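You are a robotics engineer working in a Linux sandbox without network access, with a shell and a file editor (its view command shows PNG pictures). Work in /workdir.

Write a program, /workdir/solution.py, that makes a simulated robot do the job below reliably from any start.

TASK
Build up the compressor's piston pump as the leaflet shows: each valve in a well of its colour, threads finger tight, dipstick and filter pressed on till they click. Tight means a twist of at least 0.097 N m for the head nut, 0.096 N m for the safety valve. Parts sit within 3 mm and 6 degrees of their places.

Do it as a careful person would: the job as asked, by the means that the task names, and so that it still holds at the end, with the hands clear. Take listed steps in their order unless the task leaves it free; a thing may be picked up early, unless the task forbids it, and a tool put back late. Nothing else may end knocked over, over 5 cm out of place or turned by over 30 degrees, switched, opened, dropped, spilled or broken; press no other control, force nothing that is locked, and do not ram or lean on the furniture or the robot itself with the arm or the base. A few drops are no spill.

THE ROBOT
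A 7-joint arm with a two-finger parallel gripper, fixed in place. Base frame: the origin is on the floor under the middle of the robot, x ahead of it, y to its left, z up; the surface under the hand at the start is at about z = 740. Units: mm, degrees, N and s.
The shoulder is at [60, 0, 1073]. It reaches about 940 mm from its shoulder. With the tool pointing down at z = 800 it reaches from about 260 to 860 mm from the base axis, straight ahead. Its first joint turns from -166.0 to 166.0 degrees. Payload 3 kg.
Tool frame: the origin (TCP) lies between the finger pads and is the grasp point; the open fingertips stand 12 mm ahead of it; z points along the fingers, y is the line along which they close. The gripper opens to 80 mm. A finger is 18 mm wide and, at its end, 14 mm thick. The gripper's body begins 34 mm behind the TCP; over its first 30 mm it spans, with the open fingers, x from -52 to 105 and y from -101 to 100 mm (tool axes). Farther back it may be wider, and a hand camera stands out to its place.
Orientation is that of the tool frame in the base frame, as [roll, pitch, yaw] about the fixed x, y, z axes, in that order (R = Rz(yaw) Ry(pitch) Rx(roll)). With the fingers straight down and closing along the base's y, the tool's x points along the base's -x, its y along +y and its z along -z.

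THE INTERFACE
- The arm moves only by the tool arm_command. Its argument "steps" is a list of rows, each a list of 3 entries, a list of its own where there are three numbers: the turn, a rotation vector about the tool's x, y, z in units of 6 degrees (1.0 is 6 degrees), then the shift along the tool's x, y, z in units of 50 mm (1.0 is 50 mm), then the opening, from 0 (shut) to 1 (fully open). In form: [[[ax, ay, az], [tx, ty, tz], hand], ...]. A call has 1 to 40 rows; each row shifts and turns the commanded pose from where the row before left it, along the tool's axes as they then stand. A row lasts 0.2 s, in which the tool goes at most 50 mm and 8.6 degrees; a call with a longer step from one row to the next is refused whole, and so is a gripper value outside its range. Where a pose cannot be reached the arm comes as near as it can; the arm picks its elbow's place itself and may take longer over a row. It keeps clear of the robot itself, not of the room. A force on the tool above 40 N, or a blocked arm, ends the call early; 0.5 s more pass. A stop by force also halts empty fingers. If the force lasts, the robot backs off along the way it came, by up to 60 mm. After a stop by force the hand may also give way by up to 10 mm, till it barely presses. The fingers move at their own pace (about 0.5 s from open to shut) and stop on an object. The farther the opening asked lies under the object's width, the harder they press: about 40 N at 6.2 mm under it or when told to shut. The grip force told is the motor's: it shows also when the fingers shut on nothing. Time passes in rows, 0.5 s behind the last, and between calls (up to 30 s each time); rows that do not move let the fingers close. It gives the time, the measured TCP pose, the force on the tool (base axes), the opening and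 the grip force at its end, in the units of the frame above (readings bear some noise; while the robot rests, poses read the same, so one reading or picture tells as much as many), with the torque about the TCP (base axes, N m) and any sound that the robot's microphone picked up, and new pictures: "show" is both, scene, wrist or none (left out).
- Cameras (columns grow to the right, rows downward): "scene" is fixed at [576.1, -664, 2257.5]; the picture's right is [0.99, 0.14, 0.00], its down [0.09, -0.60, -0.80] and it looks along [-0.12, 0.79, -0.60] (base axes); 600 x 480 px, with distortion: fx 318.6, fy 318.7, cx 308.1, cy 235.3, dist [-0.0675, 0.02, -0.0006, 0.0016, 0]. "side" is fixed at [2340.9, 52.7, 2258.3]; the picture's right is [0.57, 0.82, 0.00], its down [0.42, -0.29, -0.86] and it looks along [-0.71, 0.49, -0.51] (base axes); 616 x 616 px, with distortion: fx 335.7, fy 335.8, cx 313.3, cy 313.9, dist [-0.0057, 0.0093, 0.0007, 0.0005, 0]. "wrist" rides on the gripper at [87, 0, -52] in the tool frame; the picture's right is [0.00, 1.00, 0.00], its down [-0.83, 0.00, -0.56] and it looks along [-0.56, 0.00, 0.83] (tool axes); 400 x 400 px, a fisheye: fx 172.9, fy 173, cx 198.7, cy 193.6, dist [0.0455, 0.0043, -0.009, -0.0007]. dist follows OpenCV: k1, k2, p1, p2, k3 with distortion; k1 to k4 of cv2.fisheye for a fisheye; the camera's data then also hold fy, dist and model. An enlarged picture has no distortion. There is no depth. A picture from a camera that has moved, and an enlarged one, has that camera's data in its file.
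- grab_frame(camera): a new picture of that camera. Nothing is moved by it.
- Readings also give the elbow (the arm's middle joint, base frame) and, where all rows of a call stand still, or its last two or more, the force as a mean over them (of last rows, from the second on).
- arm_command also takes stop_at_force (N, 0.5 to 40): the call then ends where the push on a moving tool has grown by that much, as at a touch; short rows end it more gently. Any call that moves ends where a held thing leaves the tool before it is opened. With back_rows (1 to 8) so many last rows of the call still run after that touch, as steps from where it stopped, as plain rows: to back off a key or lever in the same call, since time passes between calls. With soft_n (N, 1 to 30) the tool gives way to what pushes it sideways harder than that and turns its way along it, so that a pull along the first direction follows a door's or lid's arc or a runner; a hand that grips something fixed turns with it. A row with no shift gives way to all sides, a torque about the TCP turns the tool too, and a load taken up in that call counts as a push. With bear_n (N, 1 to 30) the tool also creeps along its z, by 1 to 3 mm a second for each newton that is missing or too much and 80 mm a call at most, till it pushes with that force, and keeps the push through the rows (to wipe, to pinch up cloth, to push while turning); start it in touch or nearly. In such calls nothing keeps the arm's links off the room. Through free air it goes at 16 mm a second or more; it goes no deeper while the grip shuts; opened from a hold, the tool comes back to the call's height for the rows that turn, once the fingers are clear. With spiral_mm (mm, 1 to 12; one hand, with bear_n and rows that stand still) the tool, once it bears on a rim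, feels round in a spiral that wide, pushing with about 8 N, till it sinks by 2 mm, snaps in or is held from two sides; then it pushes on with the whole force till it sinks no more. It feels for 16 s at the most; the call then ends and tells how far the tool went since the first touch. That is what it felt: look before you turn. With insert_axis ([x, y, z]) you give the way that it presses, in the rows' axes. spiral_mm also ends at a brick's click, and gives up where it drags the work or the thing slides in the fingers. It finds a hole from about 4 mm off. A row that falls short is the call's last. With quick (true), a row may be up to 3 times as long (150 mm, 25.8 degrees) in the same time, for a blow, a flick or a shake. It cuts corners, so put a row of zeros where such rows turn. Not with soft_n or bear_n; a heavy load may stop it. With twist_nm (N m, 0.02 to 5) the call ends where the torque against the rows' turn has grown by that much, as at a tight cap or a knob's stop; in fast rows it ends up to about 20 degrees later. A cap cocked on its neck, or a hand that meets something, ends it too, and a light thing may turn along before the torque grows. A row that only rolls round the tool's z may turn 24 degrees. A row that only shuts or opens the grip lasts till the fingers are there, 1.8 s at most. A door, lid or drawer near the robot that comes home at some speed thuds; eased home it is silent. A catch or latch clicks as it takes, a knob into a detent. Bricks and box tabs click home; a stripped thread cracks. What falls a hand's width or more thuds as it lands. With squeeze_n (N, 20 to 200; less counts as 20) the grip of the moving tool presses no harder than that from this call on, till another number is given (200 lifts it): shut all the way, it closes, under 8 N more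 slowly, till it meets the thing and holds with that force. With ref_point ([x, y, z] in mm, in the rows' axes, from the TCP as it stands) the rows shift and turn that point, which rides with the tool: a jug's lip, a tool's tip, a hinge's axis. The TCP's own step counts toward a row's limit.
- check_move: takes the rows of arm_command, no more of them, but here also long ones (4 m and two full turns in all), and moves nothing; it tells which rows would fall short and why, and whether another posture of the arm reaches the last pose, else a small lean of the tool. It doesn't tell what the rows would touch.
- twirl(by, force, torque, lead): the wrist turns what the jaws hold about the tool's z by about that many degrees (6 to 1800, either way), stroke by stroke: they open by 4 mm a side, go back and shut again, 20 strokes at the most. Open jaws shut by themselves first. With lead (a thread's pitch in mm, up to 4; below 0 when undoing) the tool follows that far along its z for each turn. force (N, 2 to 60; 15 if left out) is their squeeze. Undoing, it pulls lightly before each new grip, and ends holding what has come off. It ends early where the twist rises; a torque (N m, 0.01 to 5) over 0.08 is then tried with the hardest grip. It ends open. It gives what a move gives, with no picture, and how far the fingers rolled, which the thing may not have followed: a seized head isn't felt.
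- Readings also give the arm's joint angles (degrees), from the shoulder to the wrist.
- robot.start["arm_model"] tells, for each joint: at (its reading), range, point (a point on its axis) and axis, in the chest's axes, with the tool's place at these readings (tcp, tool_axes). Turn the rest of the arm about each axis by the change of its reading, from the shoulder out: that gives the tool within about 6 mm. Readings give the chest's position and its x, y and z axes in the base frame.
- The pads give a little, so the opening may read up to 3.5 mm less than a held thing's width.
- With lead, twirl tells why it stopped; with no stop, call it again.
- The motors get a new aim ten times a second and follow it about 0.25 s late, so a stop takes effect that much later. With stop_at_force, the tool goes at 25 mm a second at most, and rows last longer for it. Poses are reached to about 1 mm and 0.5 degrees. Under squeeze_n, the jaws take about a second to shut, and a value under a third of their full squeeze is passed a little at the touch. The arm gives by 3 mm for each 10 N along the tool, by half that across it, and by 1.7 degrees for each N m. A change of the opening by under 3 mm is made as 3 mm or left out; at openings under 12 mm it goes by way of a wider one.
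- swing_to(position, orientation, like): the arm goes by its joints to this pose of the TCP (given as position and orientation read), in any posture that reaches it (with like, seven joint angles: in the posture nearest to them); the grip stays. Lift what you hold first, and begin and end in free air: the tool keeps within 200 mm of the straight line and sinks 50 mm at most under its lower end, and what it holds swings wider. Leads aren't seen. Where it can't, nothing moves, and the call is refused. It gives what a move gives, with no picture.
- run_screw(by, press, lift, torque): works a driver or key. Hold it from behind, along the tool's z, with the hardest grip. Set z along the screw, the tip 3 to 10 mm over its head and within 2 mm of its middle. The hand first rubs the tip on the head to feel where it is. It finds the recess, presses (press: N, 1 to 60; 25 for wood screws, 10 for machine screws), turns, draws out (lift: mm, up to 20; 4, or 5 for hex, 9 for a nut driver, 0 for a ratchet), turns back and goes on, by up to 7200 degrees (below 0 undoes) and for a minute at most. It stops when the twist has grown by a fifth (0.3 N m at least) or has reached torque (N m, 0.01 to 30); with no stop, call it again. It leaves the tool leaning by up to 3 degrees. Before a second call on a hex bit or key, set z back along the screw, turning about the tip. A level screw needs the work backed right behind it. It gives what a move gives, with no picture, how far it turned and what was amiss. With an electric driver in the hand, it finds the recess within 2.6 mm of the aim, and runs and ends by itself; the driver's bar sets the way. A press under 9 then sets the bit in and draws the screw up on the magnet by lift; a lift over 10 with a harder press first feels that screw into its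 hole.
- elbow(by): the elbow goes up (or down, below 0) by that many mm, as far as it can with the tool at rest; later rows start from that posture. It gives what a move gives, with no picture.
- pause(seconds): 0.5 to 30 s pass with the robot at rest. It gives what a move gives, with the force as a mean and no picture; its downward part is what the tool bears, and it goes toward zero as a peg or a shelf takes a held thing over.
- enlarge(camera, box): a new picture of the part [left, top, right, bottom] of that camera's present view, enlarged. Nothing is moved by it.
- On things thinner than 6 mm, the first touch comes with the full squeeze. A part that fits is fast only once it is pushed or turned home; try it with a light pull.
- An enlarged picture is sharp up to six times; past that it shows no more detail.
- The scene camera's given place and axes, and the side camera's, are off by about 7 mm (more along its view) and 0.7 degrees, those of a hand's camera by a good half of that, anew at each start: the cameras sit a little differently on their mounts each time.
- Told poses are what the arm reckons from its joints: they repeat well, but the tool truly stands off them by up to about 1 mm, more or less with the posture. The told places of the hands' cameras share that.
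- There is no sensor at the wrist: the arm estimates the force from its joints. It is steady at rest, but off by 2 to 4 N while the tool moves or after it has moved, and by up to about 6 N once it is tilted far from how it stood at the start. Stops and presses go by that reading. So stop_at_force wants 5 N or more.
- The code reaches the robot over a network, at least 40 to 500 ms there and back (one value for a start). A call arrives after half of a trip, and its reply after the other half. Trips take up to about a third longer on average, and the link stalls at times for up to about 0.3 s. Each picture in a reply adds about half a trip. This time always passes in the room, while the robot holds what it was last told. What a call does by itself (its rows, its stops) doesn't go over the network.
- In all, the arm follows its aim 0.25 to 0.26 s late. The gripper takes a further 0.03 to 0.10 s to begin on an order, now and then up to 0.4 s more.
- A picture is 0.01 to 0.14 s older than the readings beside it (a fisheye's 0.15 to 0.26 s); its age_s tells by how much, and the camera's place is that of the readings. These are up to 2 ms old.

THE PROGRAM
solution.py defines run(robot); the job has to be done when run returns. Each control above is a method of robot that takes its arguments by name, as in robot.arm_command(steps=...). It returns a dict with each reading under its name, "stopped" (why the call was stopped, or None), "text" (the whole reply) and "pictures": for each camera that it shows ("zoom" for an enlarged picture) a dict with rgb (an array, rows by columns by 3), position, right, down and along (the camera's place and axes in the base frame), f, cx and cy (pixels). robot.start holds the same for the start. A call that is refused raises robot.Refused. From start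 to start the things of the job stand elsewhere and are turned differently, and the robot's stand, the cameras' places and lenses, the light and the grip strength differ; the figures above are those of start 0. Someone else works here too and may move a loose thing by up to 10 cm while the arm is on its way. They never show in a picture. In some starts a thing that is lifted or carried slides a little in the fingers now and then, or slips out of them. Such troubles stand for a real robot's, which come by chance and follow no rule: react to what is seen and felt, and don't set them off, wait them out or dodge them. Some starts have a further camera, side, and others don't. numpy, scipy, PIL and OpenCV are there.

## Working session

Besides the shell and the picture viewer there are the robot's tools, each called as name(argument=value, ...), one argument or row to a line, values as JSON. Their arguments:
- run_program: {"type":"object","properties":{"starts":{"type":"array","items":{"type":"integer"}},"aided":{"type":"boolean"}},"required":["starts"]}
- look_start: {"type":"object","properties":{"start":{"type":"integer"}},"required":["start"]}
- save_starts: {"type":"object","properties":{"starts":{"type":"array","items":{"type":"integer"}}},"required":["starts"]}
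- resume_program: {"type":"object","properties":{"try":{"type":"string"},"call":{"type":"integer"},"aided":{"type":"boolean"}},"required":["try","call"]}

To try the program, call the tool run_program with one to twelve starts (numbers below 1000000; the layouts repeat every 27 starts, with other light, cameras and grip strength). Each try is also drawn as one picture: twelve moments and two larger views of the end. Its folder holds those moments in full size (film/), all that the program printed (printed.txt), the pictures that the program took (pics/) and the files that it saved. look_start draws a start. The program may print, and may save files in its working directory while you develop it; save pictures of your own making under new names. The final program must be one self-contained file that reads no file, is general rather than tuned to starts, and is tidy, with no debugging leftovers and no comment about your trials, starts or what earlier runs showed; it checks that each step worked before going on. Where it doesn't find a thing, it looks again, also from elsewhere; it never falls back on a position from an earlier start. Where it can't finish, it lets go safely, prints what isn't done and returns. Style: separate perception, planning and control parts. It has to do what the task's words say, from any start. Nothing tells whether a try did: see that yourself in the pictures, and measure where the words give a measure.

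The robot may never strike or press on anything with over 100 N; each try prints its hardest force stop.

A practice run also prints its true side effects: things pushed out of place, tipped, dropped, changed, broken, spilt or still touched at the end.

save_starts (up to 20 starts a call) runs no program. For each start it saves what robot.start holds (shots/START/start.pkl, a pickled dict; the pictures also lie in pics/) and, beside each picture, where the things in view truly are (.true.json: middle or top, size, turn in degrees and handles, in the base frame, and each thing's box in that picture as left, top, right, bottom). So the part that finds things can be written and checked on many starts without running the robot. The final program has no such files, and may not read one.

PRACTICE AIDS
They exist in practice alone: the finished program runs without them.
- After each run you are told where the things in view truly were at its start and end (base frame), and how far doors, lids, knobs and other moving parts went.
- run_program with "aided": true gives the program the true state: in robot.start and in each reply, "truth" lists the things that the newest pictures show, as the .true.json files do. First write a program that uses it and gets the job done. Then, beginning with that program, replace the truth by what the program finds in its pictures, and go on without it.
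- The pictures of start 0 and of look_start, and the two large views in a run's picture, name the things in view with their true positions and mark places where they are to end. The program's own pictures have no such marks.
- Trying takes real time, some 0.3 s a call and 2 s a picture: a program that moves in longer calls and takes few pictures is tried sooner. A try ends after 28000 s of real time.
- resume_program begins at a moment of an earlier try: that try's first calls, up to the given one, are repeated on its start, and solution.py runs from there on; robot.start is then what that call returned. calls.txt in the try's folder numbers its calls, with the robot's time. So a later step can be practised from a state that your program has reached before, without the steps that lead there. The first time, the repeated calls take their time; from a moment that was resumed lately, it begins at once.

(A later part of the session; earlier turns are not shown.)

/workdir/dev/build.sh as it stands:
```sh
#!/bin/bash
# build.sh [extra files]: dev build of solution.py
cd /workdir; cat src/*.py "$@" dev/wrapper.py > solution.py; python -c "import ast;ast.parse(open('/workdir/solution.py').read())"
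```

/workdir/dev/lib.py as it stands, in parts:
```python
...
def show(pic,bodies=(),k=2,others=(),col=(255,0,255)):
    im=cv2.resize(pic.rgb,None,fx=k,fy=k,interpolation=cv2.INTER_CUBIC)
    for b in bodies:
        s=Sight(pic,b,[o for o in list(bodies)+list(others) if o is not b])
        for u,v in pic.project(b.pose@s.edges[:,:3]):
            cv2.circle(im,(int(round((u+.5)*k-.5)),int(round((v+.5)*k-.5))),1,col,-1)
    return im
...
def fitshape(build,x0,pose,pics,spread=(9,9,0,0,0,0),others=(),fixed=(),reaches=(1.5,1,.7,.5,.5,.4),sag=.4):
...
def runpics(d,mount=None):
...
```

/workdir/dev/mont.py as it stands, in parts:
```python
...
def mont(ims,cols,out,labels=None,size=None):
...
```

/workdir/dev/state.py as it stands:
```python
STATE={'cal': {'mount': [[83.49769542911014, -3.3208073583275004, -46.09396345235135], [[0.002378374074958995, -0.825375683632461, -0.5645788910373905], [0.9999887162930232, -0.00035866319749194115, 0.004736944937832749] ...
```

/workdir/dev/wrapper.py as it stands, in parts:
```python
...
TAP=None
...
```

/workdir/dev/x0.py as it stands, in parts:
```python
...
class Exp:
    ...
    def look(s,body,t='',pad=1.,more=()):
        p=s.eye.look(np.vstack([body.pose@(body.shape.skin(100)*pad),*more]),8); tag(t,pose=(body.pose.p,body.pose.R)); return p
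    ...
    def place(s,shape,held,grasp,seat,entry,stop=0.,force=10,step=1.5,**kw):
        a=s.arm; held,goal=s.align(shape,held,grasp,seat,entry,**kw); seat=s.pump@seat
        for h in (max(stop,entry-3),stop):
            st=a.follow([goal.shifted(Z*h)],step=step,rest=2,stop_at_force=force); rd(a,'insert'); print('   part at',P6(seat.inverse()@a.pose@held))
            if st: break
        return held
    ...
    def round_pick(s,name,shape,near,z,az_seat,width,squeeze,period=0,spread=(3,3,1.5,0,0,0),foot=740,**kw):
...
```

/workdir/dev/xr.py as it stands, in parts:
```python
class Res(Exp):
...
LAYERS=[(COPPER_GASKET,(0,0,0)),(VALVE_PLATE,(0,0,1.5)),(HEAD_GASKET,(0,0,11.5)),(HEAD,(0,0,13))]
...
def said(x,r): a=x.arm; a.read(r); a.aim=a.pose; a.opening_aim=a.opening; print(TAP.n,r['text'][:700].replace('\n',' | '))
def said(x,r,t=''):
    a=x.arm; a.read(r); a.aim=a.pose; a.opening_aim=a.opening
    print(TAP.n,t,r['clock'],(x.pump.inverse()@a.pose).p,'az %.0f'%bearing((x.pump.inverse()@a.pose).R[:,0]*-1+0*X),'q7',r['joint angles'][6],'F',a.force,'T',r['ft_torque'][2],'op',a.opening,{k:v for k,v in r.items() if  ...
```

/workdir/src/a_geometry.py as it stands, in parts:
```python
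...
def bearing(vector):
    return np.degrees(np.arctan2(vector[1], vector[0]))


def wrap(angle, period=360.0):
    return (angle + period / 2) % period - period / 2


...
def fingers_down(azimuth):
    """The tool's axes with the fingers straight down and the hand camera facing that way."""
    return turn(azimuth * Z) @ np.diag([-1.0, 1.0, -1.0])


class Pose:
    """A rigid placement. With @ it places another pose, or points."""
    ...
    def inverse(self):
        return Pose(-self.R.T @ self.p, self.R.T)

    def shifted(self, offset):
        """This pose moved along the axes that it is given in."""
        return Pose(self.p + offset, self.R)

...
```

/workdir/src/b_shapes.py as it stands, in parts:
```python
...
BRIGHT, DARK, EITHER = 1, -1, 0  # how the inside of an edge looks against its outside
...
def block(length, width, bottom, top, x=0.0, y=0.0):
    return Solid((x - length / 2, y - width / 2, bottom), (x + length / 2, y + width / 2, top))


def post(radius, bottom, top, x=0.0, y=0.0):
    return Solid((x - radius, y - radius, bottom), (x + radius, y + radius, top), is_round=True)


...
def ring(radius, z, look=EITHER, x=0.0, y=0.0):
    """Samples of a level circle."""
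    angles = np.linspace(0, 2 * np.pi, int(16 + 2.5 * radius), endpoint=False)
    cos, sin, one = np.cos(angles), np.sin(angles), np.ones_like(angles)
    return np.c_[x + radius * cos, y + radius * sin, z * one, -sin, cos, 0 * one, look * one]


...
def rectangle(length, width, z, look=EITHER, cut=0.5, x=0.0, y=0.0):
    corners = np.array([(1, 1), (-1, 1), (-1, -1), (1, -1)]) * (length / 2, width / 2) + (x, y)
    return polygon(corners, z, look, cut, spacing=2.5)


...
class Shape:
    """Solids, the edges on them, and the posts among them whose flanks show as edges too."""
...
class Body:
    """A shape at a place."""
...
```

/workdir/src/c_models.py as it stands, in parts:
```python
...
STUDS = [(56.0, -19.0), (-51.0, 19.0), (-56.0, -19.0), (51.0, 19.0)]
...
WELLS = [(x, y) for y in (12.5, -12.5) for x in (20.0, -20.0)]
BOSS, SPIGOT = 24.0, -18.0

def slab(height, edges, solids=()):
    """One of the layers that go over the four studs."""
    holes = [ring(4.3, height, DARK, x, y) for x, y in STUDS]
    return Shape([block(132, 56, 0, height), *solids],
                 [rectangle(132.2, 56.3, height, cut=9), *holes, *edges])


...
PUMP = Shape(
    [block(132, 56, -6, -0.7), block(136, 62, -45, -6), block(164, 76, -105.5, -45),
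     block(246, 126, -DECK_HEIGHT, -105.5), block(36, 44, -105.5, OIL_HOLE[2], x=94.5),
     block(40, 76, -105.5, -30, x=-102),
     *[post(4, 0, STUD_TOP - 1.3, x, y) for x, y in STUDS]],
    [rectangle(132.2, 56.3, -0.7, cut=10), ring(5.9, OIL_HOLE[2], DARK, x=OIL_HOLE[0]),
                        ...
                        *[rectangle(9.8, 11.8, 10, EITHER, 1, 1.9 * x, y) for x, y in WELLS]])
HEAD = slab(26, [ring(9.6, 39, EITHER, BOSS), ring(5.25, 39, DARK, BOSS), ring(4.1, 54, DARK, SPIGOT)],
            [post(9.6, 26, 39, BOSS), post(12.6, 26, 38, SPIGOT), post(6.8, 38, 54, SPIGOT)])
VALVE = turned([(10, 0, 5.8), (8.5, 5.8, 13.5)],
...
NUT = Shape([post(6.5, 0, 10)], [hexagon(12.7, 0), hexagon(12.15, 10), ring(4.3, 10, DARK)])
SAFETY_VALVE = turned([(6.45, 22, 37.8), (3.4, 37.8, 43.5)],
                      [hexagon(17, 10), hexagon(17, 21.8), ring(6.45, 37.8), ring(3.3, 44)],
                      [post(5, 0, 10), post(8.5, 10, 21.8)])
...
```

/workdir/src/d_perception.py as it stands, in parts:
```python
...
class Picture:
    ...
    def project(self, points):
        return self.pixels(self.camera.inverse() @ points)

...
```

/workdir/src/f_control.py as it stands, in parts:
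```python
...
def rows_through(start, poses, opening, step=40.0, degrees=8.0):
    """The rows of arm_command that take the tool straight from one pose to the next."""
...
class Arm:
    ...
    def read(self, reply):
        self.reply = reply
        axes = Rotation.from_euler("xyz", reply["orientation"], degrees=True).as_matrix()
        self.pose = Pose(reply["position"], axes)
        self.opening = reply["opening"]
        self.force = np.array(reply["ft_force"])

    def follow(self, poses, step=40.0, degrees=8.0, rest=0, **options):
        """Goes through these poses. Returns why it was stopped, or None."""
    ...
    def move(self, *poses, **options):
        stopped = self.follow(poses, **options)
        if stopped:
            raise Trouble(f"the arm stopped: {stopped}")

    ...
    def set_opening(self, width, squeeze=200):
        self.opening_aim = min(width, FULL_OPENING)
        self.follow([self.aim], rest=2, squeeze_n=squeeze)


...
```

```bash
cd /workdir && cat runs/018_start2/printed.txt | cut -c1-200 | head -64
```

```text
[51.32 17.94 59.99] -129.0335378197829
0 1 1.0 [51.25 18.01 59.99] az -2.1 F [-0.6  0.5 -1.2] T 0.02 0.21 op 12.6 17.0 stopped in row 2: the torque grew by the amount asked; the c  3.3 14.1 
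   truth [([544.0, 472.0, 903.0], -116.0, 0), ([521.0, 442.0, 896.0], 19.0, 0)]
1 3 1.3 [52.31 18.79 58.99] az -30.0 F [ 0.5 -2.4  0. ] T 0.26 -0.14 op 14.1 15.8   4.0 14.1 
2 5 1.1 [51.89 18.51 58.69] az 16.1 F [-1.1  2.   0.5] T 0.1 0.04 op 14.1 15.6 stopped in row 3: the torque grew by the amount asked; the c  3.3 13.4 
3 7 1.1 [51.82 18.44 58.99] az 20.2 F [-1.2 -0.3  0.7] T 0.03 0.23 op 12.8 15.1 stopped in row 2: the torque grew by the amount asked; the c  3.5 12.6 
4 9 0.9 [52.03 19.5  58.89] az 27.4 F [-1.4  1.6  0.9] T 0.04 0.13 op 12.6 16.7 stopped in row 2: the torque grew by the amount asked; the c  3.6 12.6 
   truth [([544.0, 472.0, 903.0], 155.0, 0), ([521.0, 442.0, 896.0], 19.0, 0)]
5 11 1.1 [51.89 18.79 58.69] az 18.1 F [-0.5 -0.3  1.3] T 0.07 0.05 op 12.6 17.1 stopped in row 2: the torque grew by the amount asked; the c  4.0 13.6 
6 13 1.0 [51.82 18.58 58.39] az 26.5 F [-1.5  0.7 -0.9] T -0.11 0.3 op 12.8 15.3 stopped in row 2: the torque grew by the amount asked; the c  3.7 12.6 
7 15 1.3 [51.89 18.79 57.89] az -30.0 F [-0.7 -1.8  0.1] T 0.16 0.17 op 12.6 16.4   4.5 12.6 
8 17 1.1 [51.82 19.   57.79] az 12.2 F [-0.9  1.   0.4] T 0.06 0.2 op 12.6 16.7 stopped in row 3: the torque grew by the amount asked; the c  3.2 13.8 
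   truth [([544.0, 472.0, 903.0], 79.0, 0), ([521.0, 442.0, 896.0], 19.0, 0)]
9 19 1.1 [51.96 19.43 57.99] az 21.4 F [-0.1 -0.3 -0.9] T 0.06 -0.01 op 12.8 14.5 stopped in row 2: the torque grew by the amount asked; the c  3.3 12.8 
10 21 1.3 [51.54 18.58 57.39] az -30.4 F [-0.7 -2.5 -0.7] T 0.16 0.15 op 12.6 16.9   4.5 12.6 
11 23 1.3 [51.68 18.72 56.99] az -30.3 F [-0.3 -1.7 -1.1] T 0.25 0.05 op 12.6 17.0   4.7 12.6 
12 25 2.0 [51.54 18.58 56.99] az -30.1 F [-0.8 -0.7 -0.7] T 0.12 0.29 op 12.6 17.1 stopped in row 3: the torque grew by the amount asked; the c  5.4 12.6 
   truth [([544.0, 472.0, 902.0], -84.0, 0), ([521.0, 442.0, 896.0], 19.0, 0)]
13 27 1.3 [52.67 18.86 56.89] az -30.1 F [ 1.4 -3.4  1.4] T 0.14 0.18 op 12.6 16.4   4.8 12.6 
14 29 1.2 [51.89 18.79 56.69] az -30.1 F [ 1.9 -4.6  1.6] T 0.23 0.05 op 12.6 17.1   4.3 12.6 
15 31 1.2 [51.89 18.93 56.89] az 5.1 F [-0.8  2.   0.8] T 0.04 0.07 op 12.6 16.6 stopped in row 3: the torque grew by the amount asked; the c  4.1 14.4 
16 33 1.3 [51.82 18.72 55.99] az -30.1 F [ 2.7 -3.2  0.8] T 0.24 0.21 op 14.4 15.6   4.8 14.1 
   truth [([544.0, 472.0, 902.0], 73.0, 0), ([521.0, 442.0, 896.0], 19.0, 0)]
17 35 1.5 [51.96 18.86 56.19] az -14.1 F [0.2 0.9 1.6] T 0.13 0.15 op 14.1 16.3 stopped in row 3: the torque grew by the amount asked; the c  4.1 12.6 
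18 37 1.3 [52.31 18.93 54.89] az -30.4 F [ 2.2 -0.3 -0.1] T 0.17 0.16 op 12.6 17.8   4.3 12.6 
19 39 1.2 [51.68 18.86 55.09] az 6.6 F [-1.4  2.9 -0.8] T 0.1 0.3 op 12.6 16.7 stopped in row 2: the torque grew by the amount asked; the c  4.2 14.2 
20 41 1.1 [51.68 19.   55.49] az 15.6 F [-0.2  0.5  0.3] T 0.13 0.23 op 14.2 16.5 stopped in row 3: the torque grew by the amount asked; the c  3.8 14.2 
   truth [([544.0, 472.0, 901.0], -63.0, 0), ([521.0, 442.0, 896.0], 19.0, 0)]
21 43 1.2 [51.47 18.51 54.89] az 17.2 F [ 0.5  1.4 -2.1] T 0.12 0.17 op 14.2 15.3 stopped in row 2: the torque grew by the amount asked; the c  3.9 12.6 
22 45 1.1 [51.75 19.07 55.19] az 18.5 F [-1.1  1.9 -0.9] T 0.04 0.28 op 12.6 17.3 stopped in row 2: the torque grew by the amount asked; the c  3.5 13.3 
23 47 1.3 [52.03 18.79 54.49] az -30.7 F [ 2.  -2.6  0.4] T 0.18 0.13 op 12.6 15.8   4.4 12.6 
24 49 1.4 [52.17 19.08 54.39] az -8.4 F [2.  1.4 0.3] T 0.1 0.23 op 12.6 17.2 stopped in row 3: the torque grew by the amount asked; the c  3.7 14.1 
   truth [([544.0, 472.0, 901.0], 177.0, 0), ([521.0, 442.0, 896.0], 19.0, 0)]
25 51 2.4 [51.75 18.79 54.49] az -29.9 F [ 2.  -2.7  0.5] T 0.2 0.15 op 13.9 15.9   5.6 14.2 
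26 53 2.7 [51.61 18.65 54.19] az -30.1 F [ 2.5 -1.9  1.6] T 0.21 0.15 op 14.2 15.8   5.7 13.8 
27 55 2.2 [51.61 18.65 53.99] az -30.0 F [ 1.5 -2.6  0.9] T 0.37 0.07 op 13.8 16.3   4.9 13.8 
28 57 2.8 [51.89 18.79 54.29] az -30.1 F [ 1.3 -1.8  0.5] T 0.18 0.18 op 13.8 16.7   5.5 13.8 
   truth [([544.0, 472.0, 900.0], -70.0, 0), ([521.0, 442.0, 896.0], 19.0, 0)]
29 59 1.8 [51.54 18.3  54.59] az 5.3 F [-0.3 -0.3  0. ] T 0.14 0.13 op 12.8 14.0 stopped in row 4: the torque grew by the amount asked; the c  4.3 14.1 
30 61 2.6 [52.24 18.86 53.09] az -25.9 F [ 1.  -0.5  0.4] T 0.15 0.16 op 14.1 16.2 stopped in row 8: the torque grew by the amount asked; the c  5.7 13.9 
31 63 2.3 [52.03 18.79 53.19] az -30.0 F [ 1.  -2.5  3. ] T 0.22 0.05 op 12.6 16.6   5.7 12.6 
32 65 2.4 [51.82 18.72 52.89] az -30.1 F [ 1.4 -0.6  1.2] T 0.26 0.12 op 12.6 16.7   5.8 12.6 
   truth [([544.0, 472.0, 899.0], 97.0, 0), ([521.0, 442.0, 896.0], 19.0, 0)]
33 67 1.1 [51.61 18.65 53.19] az 27.0 F [2.2 0.3 0. ] T 0.17 0.15 op 12.6 16.7 stopped in row 2: the torque grew by the amount asked; the c     truth [([544.0, 472.0, 899.0], 93.0, 0), ([521.0, 442.0,
69 0 669.8 [51.61 18.65 53.19] az -104 q7 -151.7 F [2.  1.6 0.2] T 0.18 op 12.6 {'stopped': None, "joints allow a turn about the tool's z of": [310.0, -70.0]}
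70 1 671.3 [51.61 18.65 53.19] az -106 q7 -150.0 F [1.9 1.  0.2] T 0.13 op 12.6 {'stopped': None, "joints allow a turn about the tool's z of": [310.0, -70.0]}
71 2 672.8 [51.61 18.65 53.19] az -108 q7 -147.9 F [1.8 1.6 0.8] T 0.2 op 12.6 {'stopped': None, "joints allow a turn about the tool's z of": [310.0, -70.0]}
72 3 674.3 [51.61 18.65 53.19] az -110 q7 -146.1 F [1.5 1.4 1. ] T 0.07 op 12.6 {'stopped': None, "joints allow a turn about the tool's z of": [300.0, -70.0]}
73 4 675.8 [51.61 18.65 53.19] az -112 q7 -144.3 F [1.4 1.8 0.1] T 0.07 op 12.6 {'stopped': None, "joints allow a turn about the tool's z of": [300.0, -80.0]}
74 5 677.3 [51.61 18.65 53.19] az -114 q7 -142.4 F [1.7 1.5 0.7] T 0.11 op 12.6 {'stopped': None, "joints allow a turn about the tool's z of": [300.0, -80.0]}
75 6 678.8 [51.61 18.65 53.19] az -116 q7 -140.6 F [1.7 1.2 1. ] T 0.18 op 12.6 {'stopped': None, "joints allow a turn about the tool's z of": [300.0, -80.0]}
76 7 680.3 [51.61 18.65 53.19] az -118 q7 -138.7 F [0.9 1.3 1.7] T 0.14 op 12.6 {'stopped': None, "joints allow a turn about the tool's z of": [300.0, -80.0]}
77 8 681.7 [51.61 18.65 53.19] az -120 q7 -137.0 F [0.7 1.5 1.3] T 0.15 op 12.6 {'stopped': None, "joints allow a turn about the tool's z of": [290.0, -80.0]}
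78 9 683.2 [51.68 18.58 53.19] az -122 q7 -134.9 F [0.1 0.8 0.1] T 0.0 op 12.6 {'stopped': None, "joints allow a turn about the tool's z of": [290.0, -90.0]}
79 10 684.7 [51.68 18.58 53.19] az -124 q7 -133.0 F [0.4 0.5 0.1] T 0.14 op 12.6 {'stopped': None, "joints allow a turn about the tool's z of": [290.0, -90.0]}
80 11 686.2 [51.68 18.58 53.19] az -126 q7 -131.1 F [0.7 0.8 0.5] T 0.11 op 12.6 {'stopped': None, "joints allow a turn about the tool's z of": [290.0, -90.0]}
81 12 687.7 [51.68 18.58 53.19] az -128 q7 -129.3 F [0.3 0.3 1.1] T 0.02 op 12.6 {'stopped': None, "joints allow a turn about the tool's z of": [290.0, -90.0]}
82 13 689.2 [51.68 18.58 53.19] az -130 q7 -127.7 F [0.1 0.4 0.7] T 0.29 op 12.6 {'stopped': None, "joints allow a turn about the tool's z of": [280.0, -90.0]}
83 14 690.7 [51.75 18.65 53.19] az -132 q7 -125.7 F [0.1 0.8 0.6] T 0.06 op 12.6 {'stopped': None, "joints allow a turn about the tool's z of": [280.0, -100.0]}
   truth [([544.0, 472.0, 899.0], 63.0, 0), ([521.0, 442.0, 896.0], 19.0, 0)]
cpu 0 s, 84 calls
```

```bash
cd /workdir && cat > dev/x7.py <<'E'
def extra(r): return {k:v for k,v in r.items() if k not in ('text','clock','position','orientation','ft_force','mean force','ft_torque','opening','finger_force','joint angles','elbow','chest position','chest axes','truth','pictures','stopped') and 'allow' not in k} or ''
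def run(robot):
    x=Res(robot,LAYERS); a=x.arm; seat=Pose([51,19,39]); a.opening_aim=0
    here=x.pump.inverse()@a.pose; az=-132
    def at(z,d): return x.pump@Pose([51.3,18.8,z],fingers_down(az+d))
    z=55.8; lo=-30; d=0
    for k in range(19):
        z-=1.25*(d-lo)/360
        t0=a.reply['clock']; T0=a.reply['ft_torque'][2]
        st=a.follow([at(z,lo)],degrees=20,rest=2,squeeze_n=20); r=a.reply
        q=x.pump.inverse()@a.pose
        print(k,TAP.n,'%.1f'%(r['clock']-t0),q.p,'az %.1f'%wrap(bearing(-q.R[:,0])-az),'F',a.force,'T',T0,r['ft_torque'][2],'op',a.opening,r['finger_force'],(st or '')[:60],extra(r),end=' ')
        a.opening_aim=18.5; d=30
        rows=rows_through(a.aim,[a.aim],18.5)+rows_through(a.aim,[at(z,d)],18.5,degrees=20)+rows_through(at(z,d),[at(z,d)],18.5)+rows_through(at(z,d),[at(z,d)],0)
        a.read(robot.arm_command(steps=rows,show='wrist' if k>10 else 'none',squeeze_n=20)); a.aim=at(z,d); a.opening_aim=0; print('%.1f'%(a.reply['clock']-t0),a.opening,a.reply['stopped'] or '',extra(a.reply))
        if k>10: print([(t['centre'][2],t['yaw']) for t in TAP.last_truth if t['name']=='head nut' and t['centre'][1]>460 and t['centre'][2]>800])
    for tq in (.12,.15,.2,.3,.5,1,2):
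        a.opening_aim=18.5; a.follow([a.aim]); a.follow([at(z,30)],degrees=20,rest=2)
        r=robot.twirl(by=60,lead=1.25,torque=tq); said(x,r,tq)
        x.look(Body(NUT,x.pump@seat.shifted(Z*4)),'nut tight',2); print([(t['centre'][2],t['yaw']) for t in TAP.last_truth if t['name']=='head nut' and t['centre'][1]>460 and t['centre'][2]>800])
E
dev/build.sh dev/state.py dev/x0.py dev/xr.py dev/x7.py
```

```text
(no output)
```

resume_program(
  try="018_start2",
  call=306,
  aided=true,
)

```text
start 2: the program ran to its end; ended at 875 s after 66 calls; force stops 0; side effects: none; picture: runs/019_start2/film.png
truly, at the start (base frame, mm): copper gasket middle [223.0, 575.0, 755.0], turned -38.0 degrees; valve plate middle [371.0, 737.0, 745.0], turned -170.0 degrees; delivery valve middle [483.0, 334.0, 747.0], turned 142.0 degrees; intake valve middle [664.0, 322.0, 747.0], turned -16.0 degrees; intake valve middle [763.0, 190.0, 747.0], turned -151.0 degrees; head gasket middle [282.0, 650.0, 755.0], turned -38.0 degrees; cylinder head middle [793.0, 337.0, 767.0], turned 30.0 degrees; pleated element middle [679.0, 162.0, 751.0], turned 74.0 degrees; pump dipstick middle [403.0, 412.0, 750.0], turned -58.0 degrees; safety valve middle [149.0, 754.0, 793.0], turned -52.0 degrees; filter base middle [706.0, 425.0, 749.0], turned 143.0 degrees; filter cover middle [501.0, 216.0, 754.0], turned 163.0 degrees
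truly, at the end (base frame, mm): copper gasket middle [495.0, 495.0, 853.0], turned -45.0 degrees; valve plate middle [495.0, 495.0, 859.0], turned -45.0 degrees; head gasket middle [494.0, 495.0, 864.0], turned -45.0 degrees; cylinder head middle [494.0, 495.0, 892.0], turned -45.0 degrees; pleated element middle [679.0, 162.0, 751.0], turned 74.0 degrees; head nut middle [544.0, 472.0, 896.0], turned -119.0 degrees; head nut middle [562.0, 155.0, 745.0], turned -84.0 degrees; head nut middle [521.0, 442.0, 896.0], turned 20.0 degrees; pump dipstick middle [403.0, 412.0, 750.0], turned -58.0 degrees; safety valve middle [149.0, 754.0, 793.0], turned -52.0 degrees; filter base middle [706.0, 425.0, 749.0], turned 143.0 degrees; filter cover middle [501.0, 216.0, 754.0], turned 163.0 degrees; leaflet middle [612.0, 794.0, 873.0], turned -38.0 degrees; gasket rest middle [257.0, 619.0, 747.0], turned -38.0 degrees
.2  0.9] T 0.16 0.26 op 12.6 17.4   4.5 12.6  
7 15 1.7 [51.96 18.58 52.89] az -29.8 F [ 1.3 -2.5  1.1] T 0.11 0.11 op 12.6 16.8   5.5 12.6  
8 17 1.7 [51.96 18.58 53.09] az -29.8 F [ 2.  -0.9 -1. ] T 0.19 0.22 op 12.6 17.3   4.9 12.6  
9 19 1.7 [52.03 18.65 53.09] az -29.6 F [ 2.7 -3.5  2.1] T 0.29 0.14 op 12.6 16.9   5.2 12.6  
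10 21 1.6 [52.24 18.72 52.19] az -29.9 F [ 0.9 -0.9  3.3] T 0.11 0.07 op 12.6 16.5   5.0 12.6  
11 23 1.7 [52.24 18.86 52.29] az -29.9 F [ 1.6 -2.8  1. ] T 0.16 0.34 op 12.6 17.1   5.3 12.6  
[(897.0, 94.0)]
12 25 1.8 [52.31 18.93 51.29] az -29.7 F [ 2.3 -1.5  0.5] T 0.06 0.17 op 12.6 16.6   4.6 12.6  
[(896.0, 34.0)]
13 27 1.8 [51.96 19.   51.79] az -29.8 F [ 3.5 -1.3  0.3] T 0.23 0.1 op 12.6 17.1   5.0 12.6  
[(896.0, -26.0)]
14 29 1.8 [52.1  18.86 51.19] az -29.9 F [ 3.2 -1.7  1. ] T 0.13 0.2 op 12.6 16.5   5.0 12.6  
[(896.0, -86.0)]
15 31 1.8 [51.46 18.65 51.19] az -29.7 F [ 1.5 -0.2  0.1] T -0.01 0.34 op 14.4 15.7   4.5 14.1  
[(896.0, -113.0)]
16 33 1.8 [51.54 18.58 51.09] az -29.9 F [ 0.9 -3.2  1.6] T 0.03 0.14 op 14.4 15.4   4.9 14.1  
[(896.0, -115.0)]
17 35 1.8 [52.03 18.79 51.09] az -29.5 F [ 3.2 -1.5 -0.1] T 0.24 0.06 op 14.4 15.3   5.3 14.1  
[(896.0, -115.0)]
18 37 1.8 [51.18 18.37 50.99] az -29.5 F [ 2.2 -1.   3.4] T 0.17 0.15 op 14.4 16.0   4.7 14.1  
[(896.0, -118.0)]
41 0.12 803.2 [51.89 19.08 51.29] az -132 q7 -123.2 F [-0.6  1.5 -0.7] T 0.13 op 23.7 {'stopped': None, 'fingers rolled': 60.0, 'strokes': 2}
[(896.0, -118.0)]
45 0.15 819.9 [51.11 18.3  51.89] az -134 q7 -121.1 F [-1.2  1.7  1.1] T 0.3 op 23.8 {'stopped': 'the twist at the wrist rose to the torque asked for', 'fingers rolled': 49.0, 'strokes': 2}
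[(896.0, -118.0)]
49 0.2 835.6 [51.25 17.87 52.69] az -121 q7 -133.5 F [1.2 1.8 1.1] T 0.05 op 23.5 {'stopped': None, 'fingers rolled': 60.0, 'strokes': 2}
[(896.0, -118.0)]
53 0.3 845.0 [51.89 18.65 51.29] az -162 q7 -95.4 F [1.1 1.2 0.9] T 0.07 op 23.4 {'stopped': None, 'fingers rolled': 60.0, 'strokes': 1}
[(896.0, -118.0)]
57 0.5 854.3 [51.54 18.58 51.69] az -162 q7 -95.3 F [ 0.8  1.  -0.9] T 0.38 op 23.4 {'stopped': None, 'fingers rolled': 60.0, 'strokes': 1}
[(896.0, -118.0)]
61 1 864.4 [52.1  18.86 52.19] az -162 q7 -95.4 F [ 0.1  1.3 -0.2] T 0.17 op 23.4 {'stopped': None, 'fingers rolled': 60.0, 'strokes': 1}
[(896.0, -119.0)]
65 2 874.1 [51.75 18.93 51.39] az -162 q7 -95.1 F [ 0.6  1.7 -1.7] T 0.07 op 23.4 {'stopped': None, 'fingers rolled': 60.0, 'strokes': 1}
[(896.0, -119.0)]
cpu 0 s, 66 calls
```

```bash
cd /workdir && cat runs/019_start2/printed.txt | cut -c1-200 | head -34
```

```text
0 1 1.6 [51.75 18.65 53.19] az -30.0 F [ 0.9  2.5 -5.1] T 0.06 0.12 op 12.6 17.4   5.1 12.5  
1 3 1.6 [51.89 18.79 58.19] az -30.1 F [1.6 0.6 1.3] T 0.2 0.26 op 12.5 16.7   4.9 12.6  
2 5 1.6 [51.82 18.44 54.99] az -29.7 F [ 2.2 -2.1  0.2] T 0.19 0.12 op 12.6 16.7   5.3 12.6  
3 7 1.7 [51.89 18.79 53.99] az -29.6 F [ 0.7 -1.8 -0.2] T 0.08 0.16 op 12.6 16.7   5.3 12.6  
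4 9 1.7 [52.03 18.79 53.69] az -29.8 F [ 0.9 -1.4  1.3] T 0.08 0.2 op 12.6 17.2   4.9 12.6  
5 11 1.7 [51.61 18.65 53.79] az -29.9 F [ 1.  -2.2  0.8] T 0.41 0.19 op 12.6 16.6   4.9 12.6  
6 13 1.7 [51.89 18.79 53.59] az -29.8 F [ 1.7 -3.2  0.9] T 0.16 0.26 op 12.6 17.4   4.5 12.6  
7 15 1.7 [51.96 18.58 52.89] az -29.8 F [ 1.3 -2.5  1.1] T 0.11 0.11 op 12.6 16.8   5.5 12.6  
8 17 1.7 [51.96 18.58 53.09] az -29.8 F [ 2.  -0.9 -1. ] T 0.19 0.22 op 12.6 17.3   4.9 12.6  
9 19 1.7 [52.03 18.65 53.09] az -29.6 F [ 2.7 -3.5  2.1] T 0.29 0.14 op 12.6 16.9   5.2 12.6  
10 21 1.6 [52.24 18.72 52.19] az -29.9 F [ 0.9 -0.9  3.3] T 0.11 0.07 op 12.6 16.5   5.0 12.6  
11 23 1.7 [52.24 18.86 52.29] az -29.9 F [ 1.6 -2.8  1. ] T 0.16 0.34 op 12.6 17.1   5.3 12.6  
[(897.0, 94.0)]
12 25 1.8 [52.31 18.93 51.29] az -29.7 F [ 2.3 -1.5  0.5] T 0.06 0.17 op 12.6 16.6   4.6 12.6  
[(896.0, 34.0)]
13 27 1.8 [51.96 19.   51.79] az -29.8 F [ 3.5 -1.3  0.3] T 0.23 0.1 op 12.6 17.1   5.0 12.6  
[(896.0, -26.0)]
14 29 1.8 [52.1  18.86 51.19] az -29.9 F [ 3.2 -1.7  1. ] T 0.13 0.2 op 12.6 16.5   5.0 12.6  
[(896.0, -86.0)]
15 31 1.8 [51.46 18.65 51.19] az -29.7 F [ 1.5 -0.2  0.1] T -0.01 0.34 op 14.4 15.7   4.5 14.1  
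[(896.0, -113.0)]
16 33 1.8 [51.54 18.58 51.09] az -29.9 F [ 0.9 -3.2  1.6] T 0.03 0.14 op 14.4 15.4   4.9 14.1  
[(896.0, -115.0)]
17 35 1.8 [52.03 18.79 51.09] az -29.5 F [ 3.2 -1.5 -0.1] T 0.24 0.06 op 14.4 15.3   5.3 14.1  
[(896.0, -115.0)]
18 37 1.8 [51.18 18.37 50.99] az -29.5 F [ 2.2 -1.   3.4] T 0.17 0.15 op 14.4 16.0   4.7 14.1  
[(896.0, -118.0)]
41 0.12 803.2 [51.89 19.08 51.29] az -132 q7 -123.2 F [-0.6  1.5 -0.7] T 0.13 op 23.7 {'stopped': None, 'fingers rolled': 60.0, 'strokes': 2}
[(896.0, -118.0)]
45 0.15 819.9 [51.11 18.3  51.89] az -134 q7 -121.1 F [-1.2  1.7  1.1] T 0.3 op 23.8 {'stopped': 'the twist at the wrist rose to the torque asked for', 'fingers rolled': 49.0, 'strokes': 2}
[(896.0, -118.0)]
49 0.2 835.6 [51.25 17.87 52.69] az -121 q7 -133.5 F [1.2 1.8 1.1] T 0.05 op 23.5 {'stopped': None, 'fingers rolled': 60.0, 'strokes': 2}
[(896.0, -118.0)]
53 0.3 845.0 [51.89 18.65 51.29] az -162 q7 -95.4 F [1.1 1.2 0.9] T 0.07 op 23.4 {'stopped': None, 'fingers rolled': 60.0, 'strokes': 1}
```

```bash
cd /workdir && cat > dev/x8.py <<'E'
def run(robot):
    x=Res(robot,LAYERS); a=x.arm; seat=Pose([51,19,39]); az=-132
    def at(d): return x.pump@Pose([51.3,18.8,52.5],fingers_down(az+d))
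    def nut(): x.look(Body(NUT,x.pump@seat),'nut',2); return [(t['centre'][2],t['yaw']) for t in TAP.last_truth if t['name']=='head nut' and t['centre'][2]>800]
    for sq in (0,20,200,200,0):
        a.set_opening(18.5); a.follow([at(33)],degrees=20,rest=2); a.follow([at(30)],rest=2); 
        if sq: a.set_opening(0,sq)
        T=[];O=[];S=[]
        for d in np.arange(28,-31,-2.):
            a.follow([at(d)]); T.append(a.reply['ft_torque'][2]); O.append(a.opening); S.append(a.reply.get('sounds') or '')
        print(sq,a.reply['finger_force'],'mean',np.mean(T),np.reshape(T,(6,5)).mean(1),np.reshape(O,(6,5)).mean(1),nut(),[s for s in S if s])
    print(a.reply['text'])
    for k in range(3):
        a.robot.pause(seconds=20); print(nut())
E
dev/build.sh dev/state.py dev/x0.py dev/xr.py dev/x8.py
```

```text
(no output)
```

resume_program(
  try="019_start2",
  call=344,
  aided=true,
)

```text
start 2: the program ran to its end; ended at 1012 s after 179 calls; force stops 0; side effects: none; picture: runs/020_start2/film.png
truly, at the start (base frame, mm): copper gasket middle [223.0, 575.0, 755.0], turned -38.0 degrees; valve plate middle [371.0, 737.0, 745.0], turned -170.0 degrees; delivery valve middle [483.0, 334.0, 747.0], turned 142.0 degrees; intake valve middle [664.0, 322.0, 747.0], turned -16.0 degrees; intake valve middle [763.0, 190.0, 747.0], turned -151.0 degrees; head gasket middle [282.0, 650.0, 755.0], turned -38.0 degrees; cylinder head middle [793.0, 337.0, 767.0], turned 30.0 degrees; pleated element middle [679.0, 162.0, 751.0], turned 74.0 degrees; pump dipstick middle [403.0, 412.0, 750.0], turned -58.0 degrees; safety valve middle [149.0, 754.0, 793.0], turned -52.0 degrees; filter base middle [706.0, 425.0, 749.0], turned 143.0 degrees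; filter cover middle [501.0, 216.0, 754.0], turned 163.0 degrees
truly, at the end (base frame, mm): copper gasket middle [495.0, 495.0, 853.0], turned -45.0 degrees; valve plate middle [495.0, 496.0, 859.0], turned -45.0 degrees; head gasket middle [495.0, 495.0, 864.0], turned -45.0 degrees; cylinder head middle [494.0, 495.0, 892.0], turned -45.0 degrees; pleated element middle [679.0, 162.0, 751.0], turned 74.0 degrees; head nut middle [544.0, 472.0, 896.0], turned -122.0 degrees; head nut middle [562.0, 155.0, 745.0], turned -84.0 degrees; head nut middle [521.0, 442.0, 896.0], turned 21.0 degrees; pump dipstick middle [403.0, 412.0, 750.0], turned -58.0 degrees; safety valve middle [149.0, 754.0, 793.0], turned -52.0 degrees; filter base middle [706.0, 425.0, 749.0], turned 143.0 degrees; filter cover middle [501.0, 216.0, 754.0], turned 163.0 degrees; leaflet middle [612.0, 794.0, 873.0], turned -38.0 degrees; gasket rest middle [257.0, 619.0, 747.0], turned -38.0 degrees
0 0.1 mean 0.14866666666666664 [0.24 0.15 0.17 0.18 0.06 0.1 ] [18.1  18.12 18.1  18.1  18.1  18.1 ] [(896.0, -118.0), (896.0, 21.0)] []
20 16.9 mean 0.23133333333333336 [0.21 0.14 0.17 0.24 0.3  0.32] [14.06 13.58 12.98 13.06 13.84 14.22] [(896.0, -118.0), (896.0, 21.0)] []
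200 27.8 mean 0.23300000000000004 [0.28 0.1  0.13 0.28 0.3  0.31] [13.8  13.32 12.66 12.72 13.44 14.02] [(896.0, -120.0), (896.0, 21.0)] []
200 27.9 mean 0.2789999999999999 [0.24 0.26 0.09 0.31 0.43 0.34] [13.82 13.46 12.8  12.64 13.3  14.  ] [(896.0, -122.0), (896.0, 21.0)] []
0 0.2 mean 0.16366666666666668 [0.26 0.13 0.13 0.12 0.12 0.23] [18.1 18.1 18.1 18.1 18.1 18.1] [(896.0, -122.0), (896.0, 21.0)] []
clock: 948.6
position: [543.0, 472.9, 903.3]
orientation: [179.9, 0.1, -27.2]
ft_force: [-1.4, 1.3, 0.6]
ft_torque: [-0.25, -0.23, 0.34]
opening: 18.1
finger_force: 0.2
joint angles: [18.5, 37.3, 30.5, 96.1, -22.6, 53.0, -95.1]
elbow: [282.1, 118.1, 1280.8]
joints allow a turn about the tool's z of: [250.0, -130.0]
chest position: [0.1, 0.1, 1073.1]
chest axes: [[1.0, 0.0, 0.0], [0.0, 1.0, 0.0], [0.0, 0.0, 1.0]]
[(896.0, -122.0), (896.0, 21.0)]
[(896.0, -122.0), (896.0, 21.0)]
[(896.0, -122.0), (896.0, 21.0)]
cpu 1 s, 179 calls
```

```bash
cd /workdir && cat > dev/x9.py <<'E'
def run(robot):
    x=Res(robot,LAYERS); a=x.arm; seat=Pose([56,-19,39]); a.opening_aim=18.5
    a.move(a.aim.shifted(Z*45),rest=1)
    az=-54   # nut yaw 21 -> pump 66
    def at(d,z=52.5): return x.pump@Pose([56,-19,z],fingers_down(az+d))
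    def nut(): x.look(Body(NUT,x.pump@seat),'nut',2); return [(t['centre'][2],t['yaw']) for t in TAP.last_truth if t['name']=='head nut' and t['centre'][2]>800]
    az=66+60
    a.move(at(0,97),rest=1); a.move(at(0,70),rest=1); a.follow([at(0)],step=3,rest=2,stop_at_force=8); print(nut())
    for sq,d in ((20,5),(20,10),(20,15),(20,20),(20,25),(200,5),(200,10),(200,15),(200,20),(200,25),(200,30),(200,20),(200,20),(200,20),(200,20)):
        yaw=[t['yaw'] for t in TAP.last_truth if t['name']=='head nut' and t['centre'][2]>800 and t['centre'][1]<460][0]; d0=wrap(yaw+45-az,60)
        a.follow([at(d0)],rest=2); a.set_opening(0,sq); o0=a.opening
        a.follow([at(d0-d)],degrees=3,rest=2); T=a.reply['ft_torque'][2]; o=a.opening
        a.follow([a.aim],rest=3); T1=a.reply['ft_torque'][2]
        a.set_opening(18.5); print(sq,d,'op',o0,o,'T',T,T1,a.reply['ft_torque'][2],'twist %.2f'%(T1-a.reply['ft_torque'][2]),nut())
    for k in range(3):
        a.robot.pause(seconds=30); print(nut())
E
dev/build.sh dev/state.py dev/x0.py dev/xr.py dev/x9.py
```

```text
(no output)
```

resume_program(
  try="020_start2",
  call=523,
  aided=true,
)

```text
start 2: the program ran to its end; ended at 1243 s after 101 calls; force stops 0; side effects: none; picture: runs/021_start2/film.png
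truly, at the start (base frame, mm): copper gasket middle [223.0, 575.0, 755.0], turned -38.0 degrees; valve plate middle [371.0, 737.0, 745.0], turned -170.0 degrees; delivery valve middle [483.0, 334.0, 747.0], turned 142.0 degrees; intake valve middle [664.0, 322.0, 747.0], turned -16.0 degrees; intake valve middle [763.0, 190.0, 747.0], turned -151.0 degrees; head gasket middle [282.0, 650.0, 755.0], turned -38.0 degrees; cylinder head middle [793.0, 337.0, 767.0], turned 30.0 degrees; pleated element middle [679.0, 162.0, 751.0], turned 74.0 degrees; pump dipstick middle [403.0, 412.0, 750.0], turned -58.0 degrees; safety valve middle [149.0, 754.0, 793.0], turned -52.0 degrees; filter base middle [706.0, 425.0, 749.0], turned 143.0 degrees; filter cover middle [501.0, 216.0, 754.0], turned 163.0 degrees
truly, at the end (base frame, mm): copper gasket middle [495.0, 495.0, 853.0], turned -45.0 degrees; valve plate middle [495.0, 496.0, 859.0], turned -45.0 degrees; head gasket middle [495.0, 495.0, 864.0], turned -45.0 degrees; cylinder head middle [495.0, 495.0, 892.0], turned -45.0 degrees; pleated element middle [679.0, 162.0, 751.0], turned 74.0 degrees; head nut middle [544.0, 472.0, 896.0], turned -122.0 degrees; head nut middle [562.0, 155.0, 745.0], turned -84.0 degrees; head nut middle [521.0, 442.0, 896.0], turned 7.0 degrees; pump dipstick middle [403.0, 412.0, 750.0], turned -58.0 degrees; safety valve middle [149.0, 754.0, 793.0], turned -52.0 degrees; filter base middle [706.0, 425.0, 749.0], turned 143.0 degrees; filter cover middle [501.0, 216.0, 754.0], turned 163.0 degrees; gasket rest middle [257.0, 619.0, 747.0], turned -38.0 degrees; leaflet middle [612.0, 794.0, 873.0], turned -38.0 degrees
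[(896.0, -122.0), (896.0, 21.0)]
20 5 op 12.6 12.6 T 0.47 0.41 0.16 twist 0.25 [(896.0, -122.0), (896.0, 18.0)]
20 10 op 12.6 13.1 T 0.26 0.26 0.16 twist 0.10 [(896.0, -122.0), (896.0, 17.0)]
20 15 op 12.6 13.4 T 0.05 0.04 0.27 twist -0.23 [(896.0, -122.0), (896.0, 17.0)]
20 20 op 12.6 13.8 T 0.23 0.22 0.2 twist 0.02 [(896.0, -122.0), (896.0, 16.0)]
20 25 op 12.6 14.1 T -0.04 -0.04 0.09 twist -0.13 [(896.0, -122.0), (896.0, 16.0)]
200 5 op 12.6 12.6 T 0.37 0.21 0.22 twist -0.01 [(896.0, -122.0), (896.0, 14.0)]
200 10 op 12.6 12.6 T 0.3 0.29 0.05 twist 0.24 [(896.0, -122.0), (896.0, 11.0)]
200 15 op 12.6 13.3 T 0.43 0.46 0.01 twist 0.45 [(896.0, -122.0), (896.0, 11.0)]
200 20 op 12.6 13.6 T 0.34 0.21 0.22 twist -0.01 [(896.0, -122.0), (896.0, 10.0)]
200 25 op 12.6 13.8 T 0.19 0.31 0.26 twist 0.05 [(896.0, -122.0), (896.0, 9.0)]
200 30 op 12.6 13.8 T 0.14 0.06 0.24 twist -0.18 [(896.0, -122.0), (896.0, 9.0)]
200 20 op 12.6 13.6 T 0.32 0.28 0.34 twist -0.06 [(896.0, -122.0), (896.0, 8.0)]
200 20 op 12.6 13.6 T 0.27 0.26 0.17 twist 0.09 [(896.0, -122.0), (896.0, 8.0)]
200 20 op 12.6 13.6 T 0.11 0.08 0.17 twist -0.09 [(896.0, -122.0), (896.0, 7.0)]
200 20 op 12.6 13.6 T 0.29 0.26 0.26 twist 0.00 [(896.0, -122.0), (896.0, 7.0)]
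[(896.0, -122.0), (896.0, 7.0)]
[(896.0, -122.0), (896.0, 7.0)]
[(896.0, -122.0), (896.0, 7.0)]
cpu 1 s, 101 calls
```

```bash
cd /workdir/dev && cat > t5.py <<'E'
from lib import *
exec(open('state.py').read())
P,log=runpics('016'); pump=Pose(*STATE['cal']['pump'])
V=[p for p in P if 'headview' in p.tags or p.n==20]
def build(H=26,bx=24,br=9.6,bz=39,bh=5.25,bc=6.5,sx=-18,pr=12.6,pz=38,sr=6.8,sz=54,sh=4.1,sc=6,L=132.2,W=56.3):
    posts=[post(br,H,bz,bx),post(pr,H,pz,sx),post(sr,pz,sz-1,sx)]
    return Shape([block(132,56,0,H),*posts],[rectangle(L,W,H,cut=9),*[ring(4.3,H,DARK,x,y) for x,y in STUDS],ring(br,bz,EITHER,bx),ring(bh,bz,DARK,bx),ring(pr,pz,EITHER,sx),ring(sh,sz,DARK,sx),ring(sc,sz,EITHER,sx)],posts)
sh,poses=fitshape(build,dict(H=26,bx=24,br=9.6,bz=39,bh=5.25,sx=-18,pr=12.6,pz=38,sr=6.8,sz=54,sh=4.1,sc=6),pump@Pose([0,0,13]),V,(1,1,1,0,0,1),fixed=('H',),others=[Body(PUMP,pump)])
print((pump.inverse()@poses[0]).p)
ims=[]
for p,q in zip(V,poses):
    im=show(p,[Body(sh,q)],4); c=(p.project(q@np.array([[0,0,40.]]))[0]*4).astype(int); im=cv2.copyMakeBorder(im,400,400,400,400,0); ims.append(im[c[1]:c[1]+800,c[0]:c[0]+800])
mont(ims,3,'/workdir/view/a.png',size=520)
E
python t5.py
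```

```text
pose [494.13 496.12 865.02] -45.05 med 0.33 sag [0.32 0.36 0.23] 
    bx=24.00(0.05) br=9.81(0.03) bz=39.36(0.08) bh=5.15(0.05) sx=-16.86(0.04) pr=11.96(0.04) pz=40.16(0.28) sr=6.90(0.04) sz=54.30(0.07) sh=4.25(0.04) sc=5.67(0.04)
[-0.22 -0.21 12.79]
```

View /workdir/view/a.png

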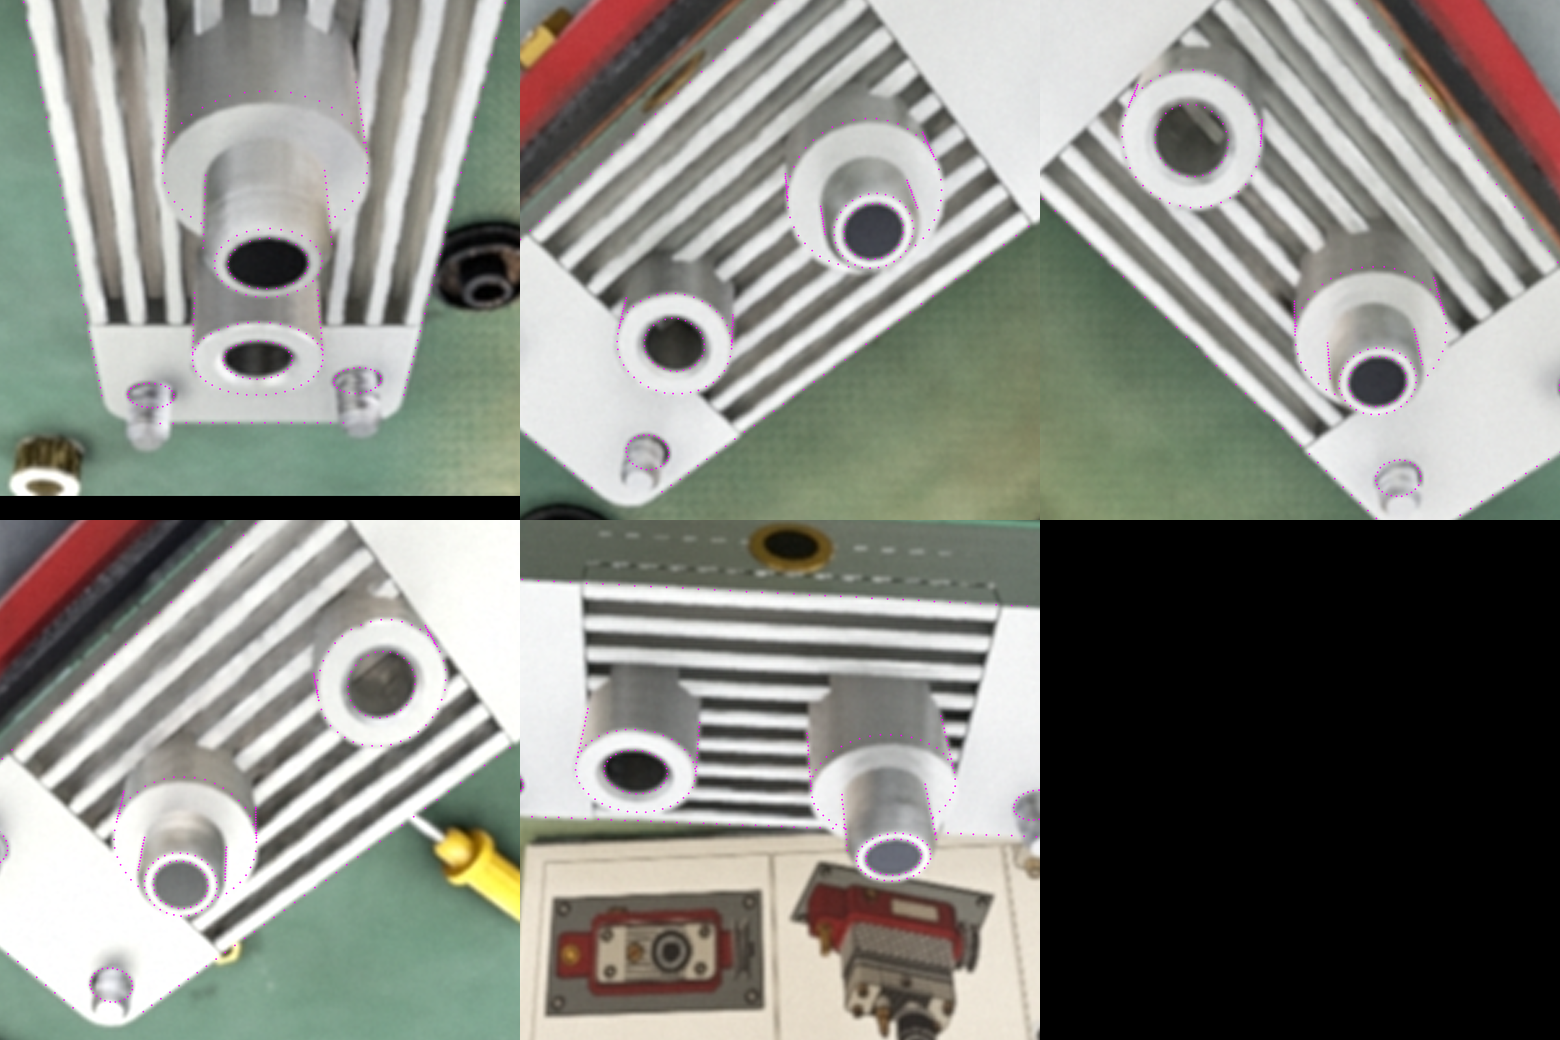

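```bash
cd /workdir && python - <<'E'
s=open('src/c_models.py').read()
s=s.replace("BOSS, SPIGOT = 24.0, -18.0","BOSS, SPIGOT = 24.0, -17.0")
s=s.replace("""HEAD = slab(26, [ring(9.6, 39, EITHER, BOSS), ring(5.25, 39, DARK, BOSS), ring(4.1, 54, DARK, SPIGOT)],
            [post(9.6, 26, 39, BOSS), post(12.6, 26, 38, SPIGOT), post(6.8, 38, 54, SPIGOT)])""","""HEAD = slab(26, [ring(9.8, 39.2, EITHER, BOSS), ring(5.15, 39.2, DARK, BOSS),
                 ring(4.25, 54.2, DARK, SPIGOT), ring(5.7, 54.2, EITHER, SPIGOT)],
            [post(10, 26, 39.2, BOSS), post(12, 26, 39.2, SPIGOT), post(7, 39.2, 53.5, SPIGOT)])""")
open('src/c_models.py','w').write(s)
E
cat >> dev/xr.py <<'E'
def extra(r): return {k:v for k,v in r.items() if k not in ('text','clock','position','orientation','ft_force','mean force','ft_torque','opening','finger_force','joint angles','elbow','chest position','chest axes','truth','pictures','stopped') and 'allow' not in k} or ''
def rd(arm,t=''):
    r=arm.reply; print(f'  [{TAP.n}] {t}: z %.1f'%(arm.pose.p[2]-852),'err',arm.pose.p-arm.aim.p,'F',arm.force,'op',arm.opening,(r['stopped'] or '')[:25],extra(r))
def push(x,goal,steps,dz=.7,limit=32):
    a=x.arm
    for k in range(steps):
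        a.follow([a.aim.shifted(-Z*dz)]); rd(a,'push')
        if a.force[2]>limit or a.reply['stopped']: break
E
cat > dev/x10.py <<'E'
def run(robot):
    x=Res(robot,LAYERS); a=x.arm; a.opening_aim=18.5
    a.move(a.aim.shifted(Z*60),rest=1)
    print('--- safety valve')
    held,g=x.round_pick('safety valve',SAFETY_VALVE,(149,754),24,(120,180,240),17,40,period=60,spread=(3,3,1.5,0,0,8),foot=771)
    seat=Pose([24,0,42.2])
    x.place(SAFETY_VALVE,held,g,seat,10,stop=3,step=.6,force=6,spread=(3,.5,6,1,5,1))
    def sv(): x.look(Body(SAFETY_VALVE,x.pump@seat.shifted(Z*4)),'sv',1.3); return [(t['centre'][2],t['yaw']) for t in TAP.last_truth if t['name']=='safety valve']
    print(sv()); here=x.pump.inverse()@a.pose; az=bearing(-here.R[:,0]); z=here.p[2]-.5; d=0
    def at(z,d): return x.pump@Pose([*here.p[:2],z],fingers_down(az+d))
    n=0
    for k in range(30):
        if n==0: z-=1.25*(d+60)/360
        a.follow([at(z,-60)],degrees=20,rest=1,squeeze_n=200); o=a.opening; F=a.force
        d=60; a.set_opening(23); s=sv(); print(k,'z %.1f'%z,o,F,s,extra(a.reply))
        if k and abs(wrap(s[0][1]-last))<30: n+=1
        last=s[0][1]
        if n>4: break
        a.follow([at(z,d)],degrees=20); a.set_opening(0)
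    a.move(a.aim.shifted(Z*60),rest=1)
E
dev/build.sh dev/state.py dev/x0.py dev/xr.py dev/x10.py
```

```text
(no output)
```

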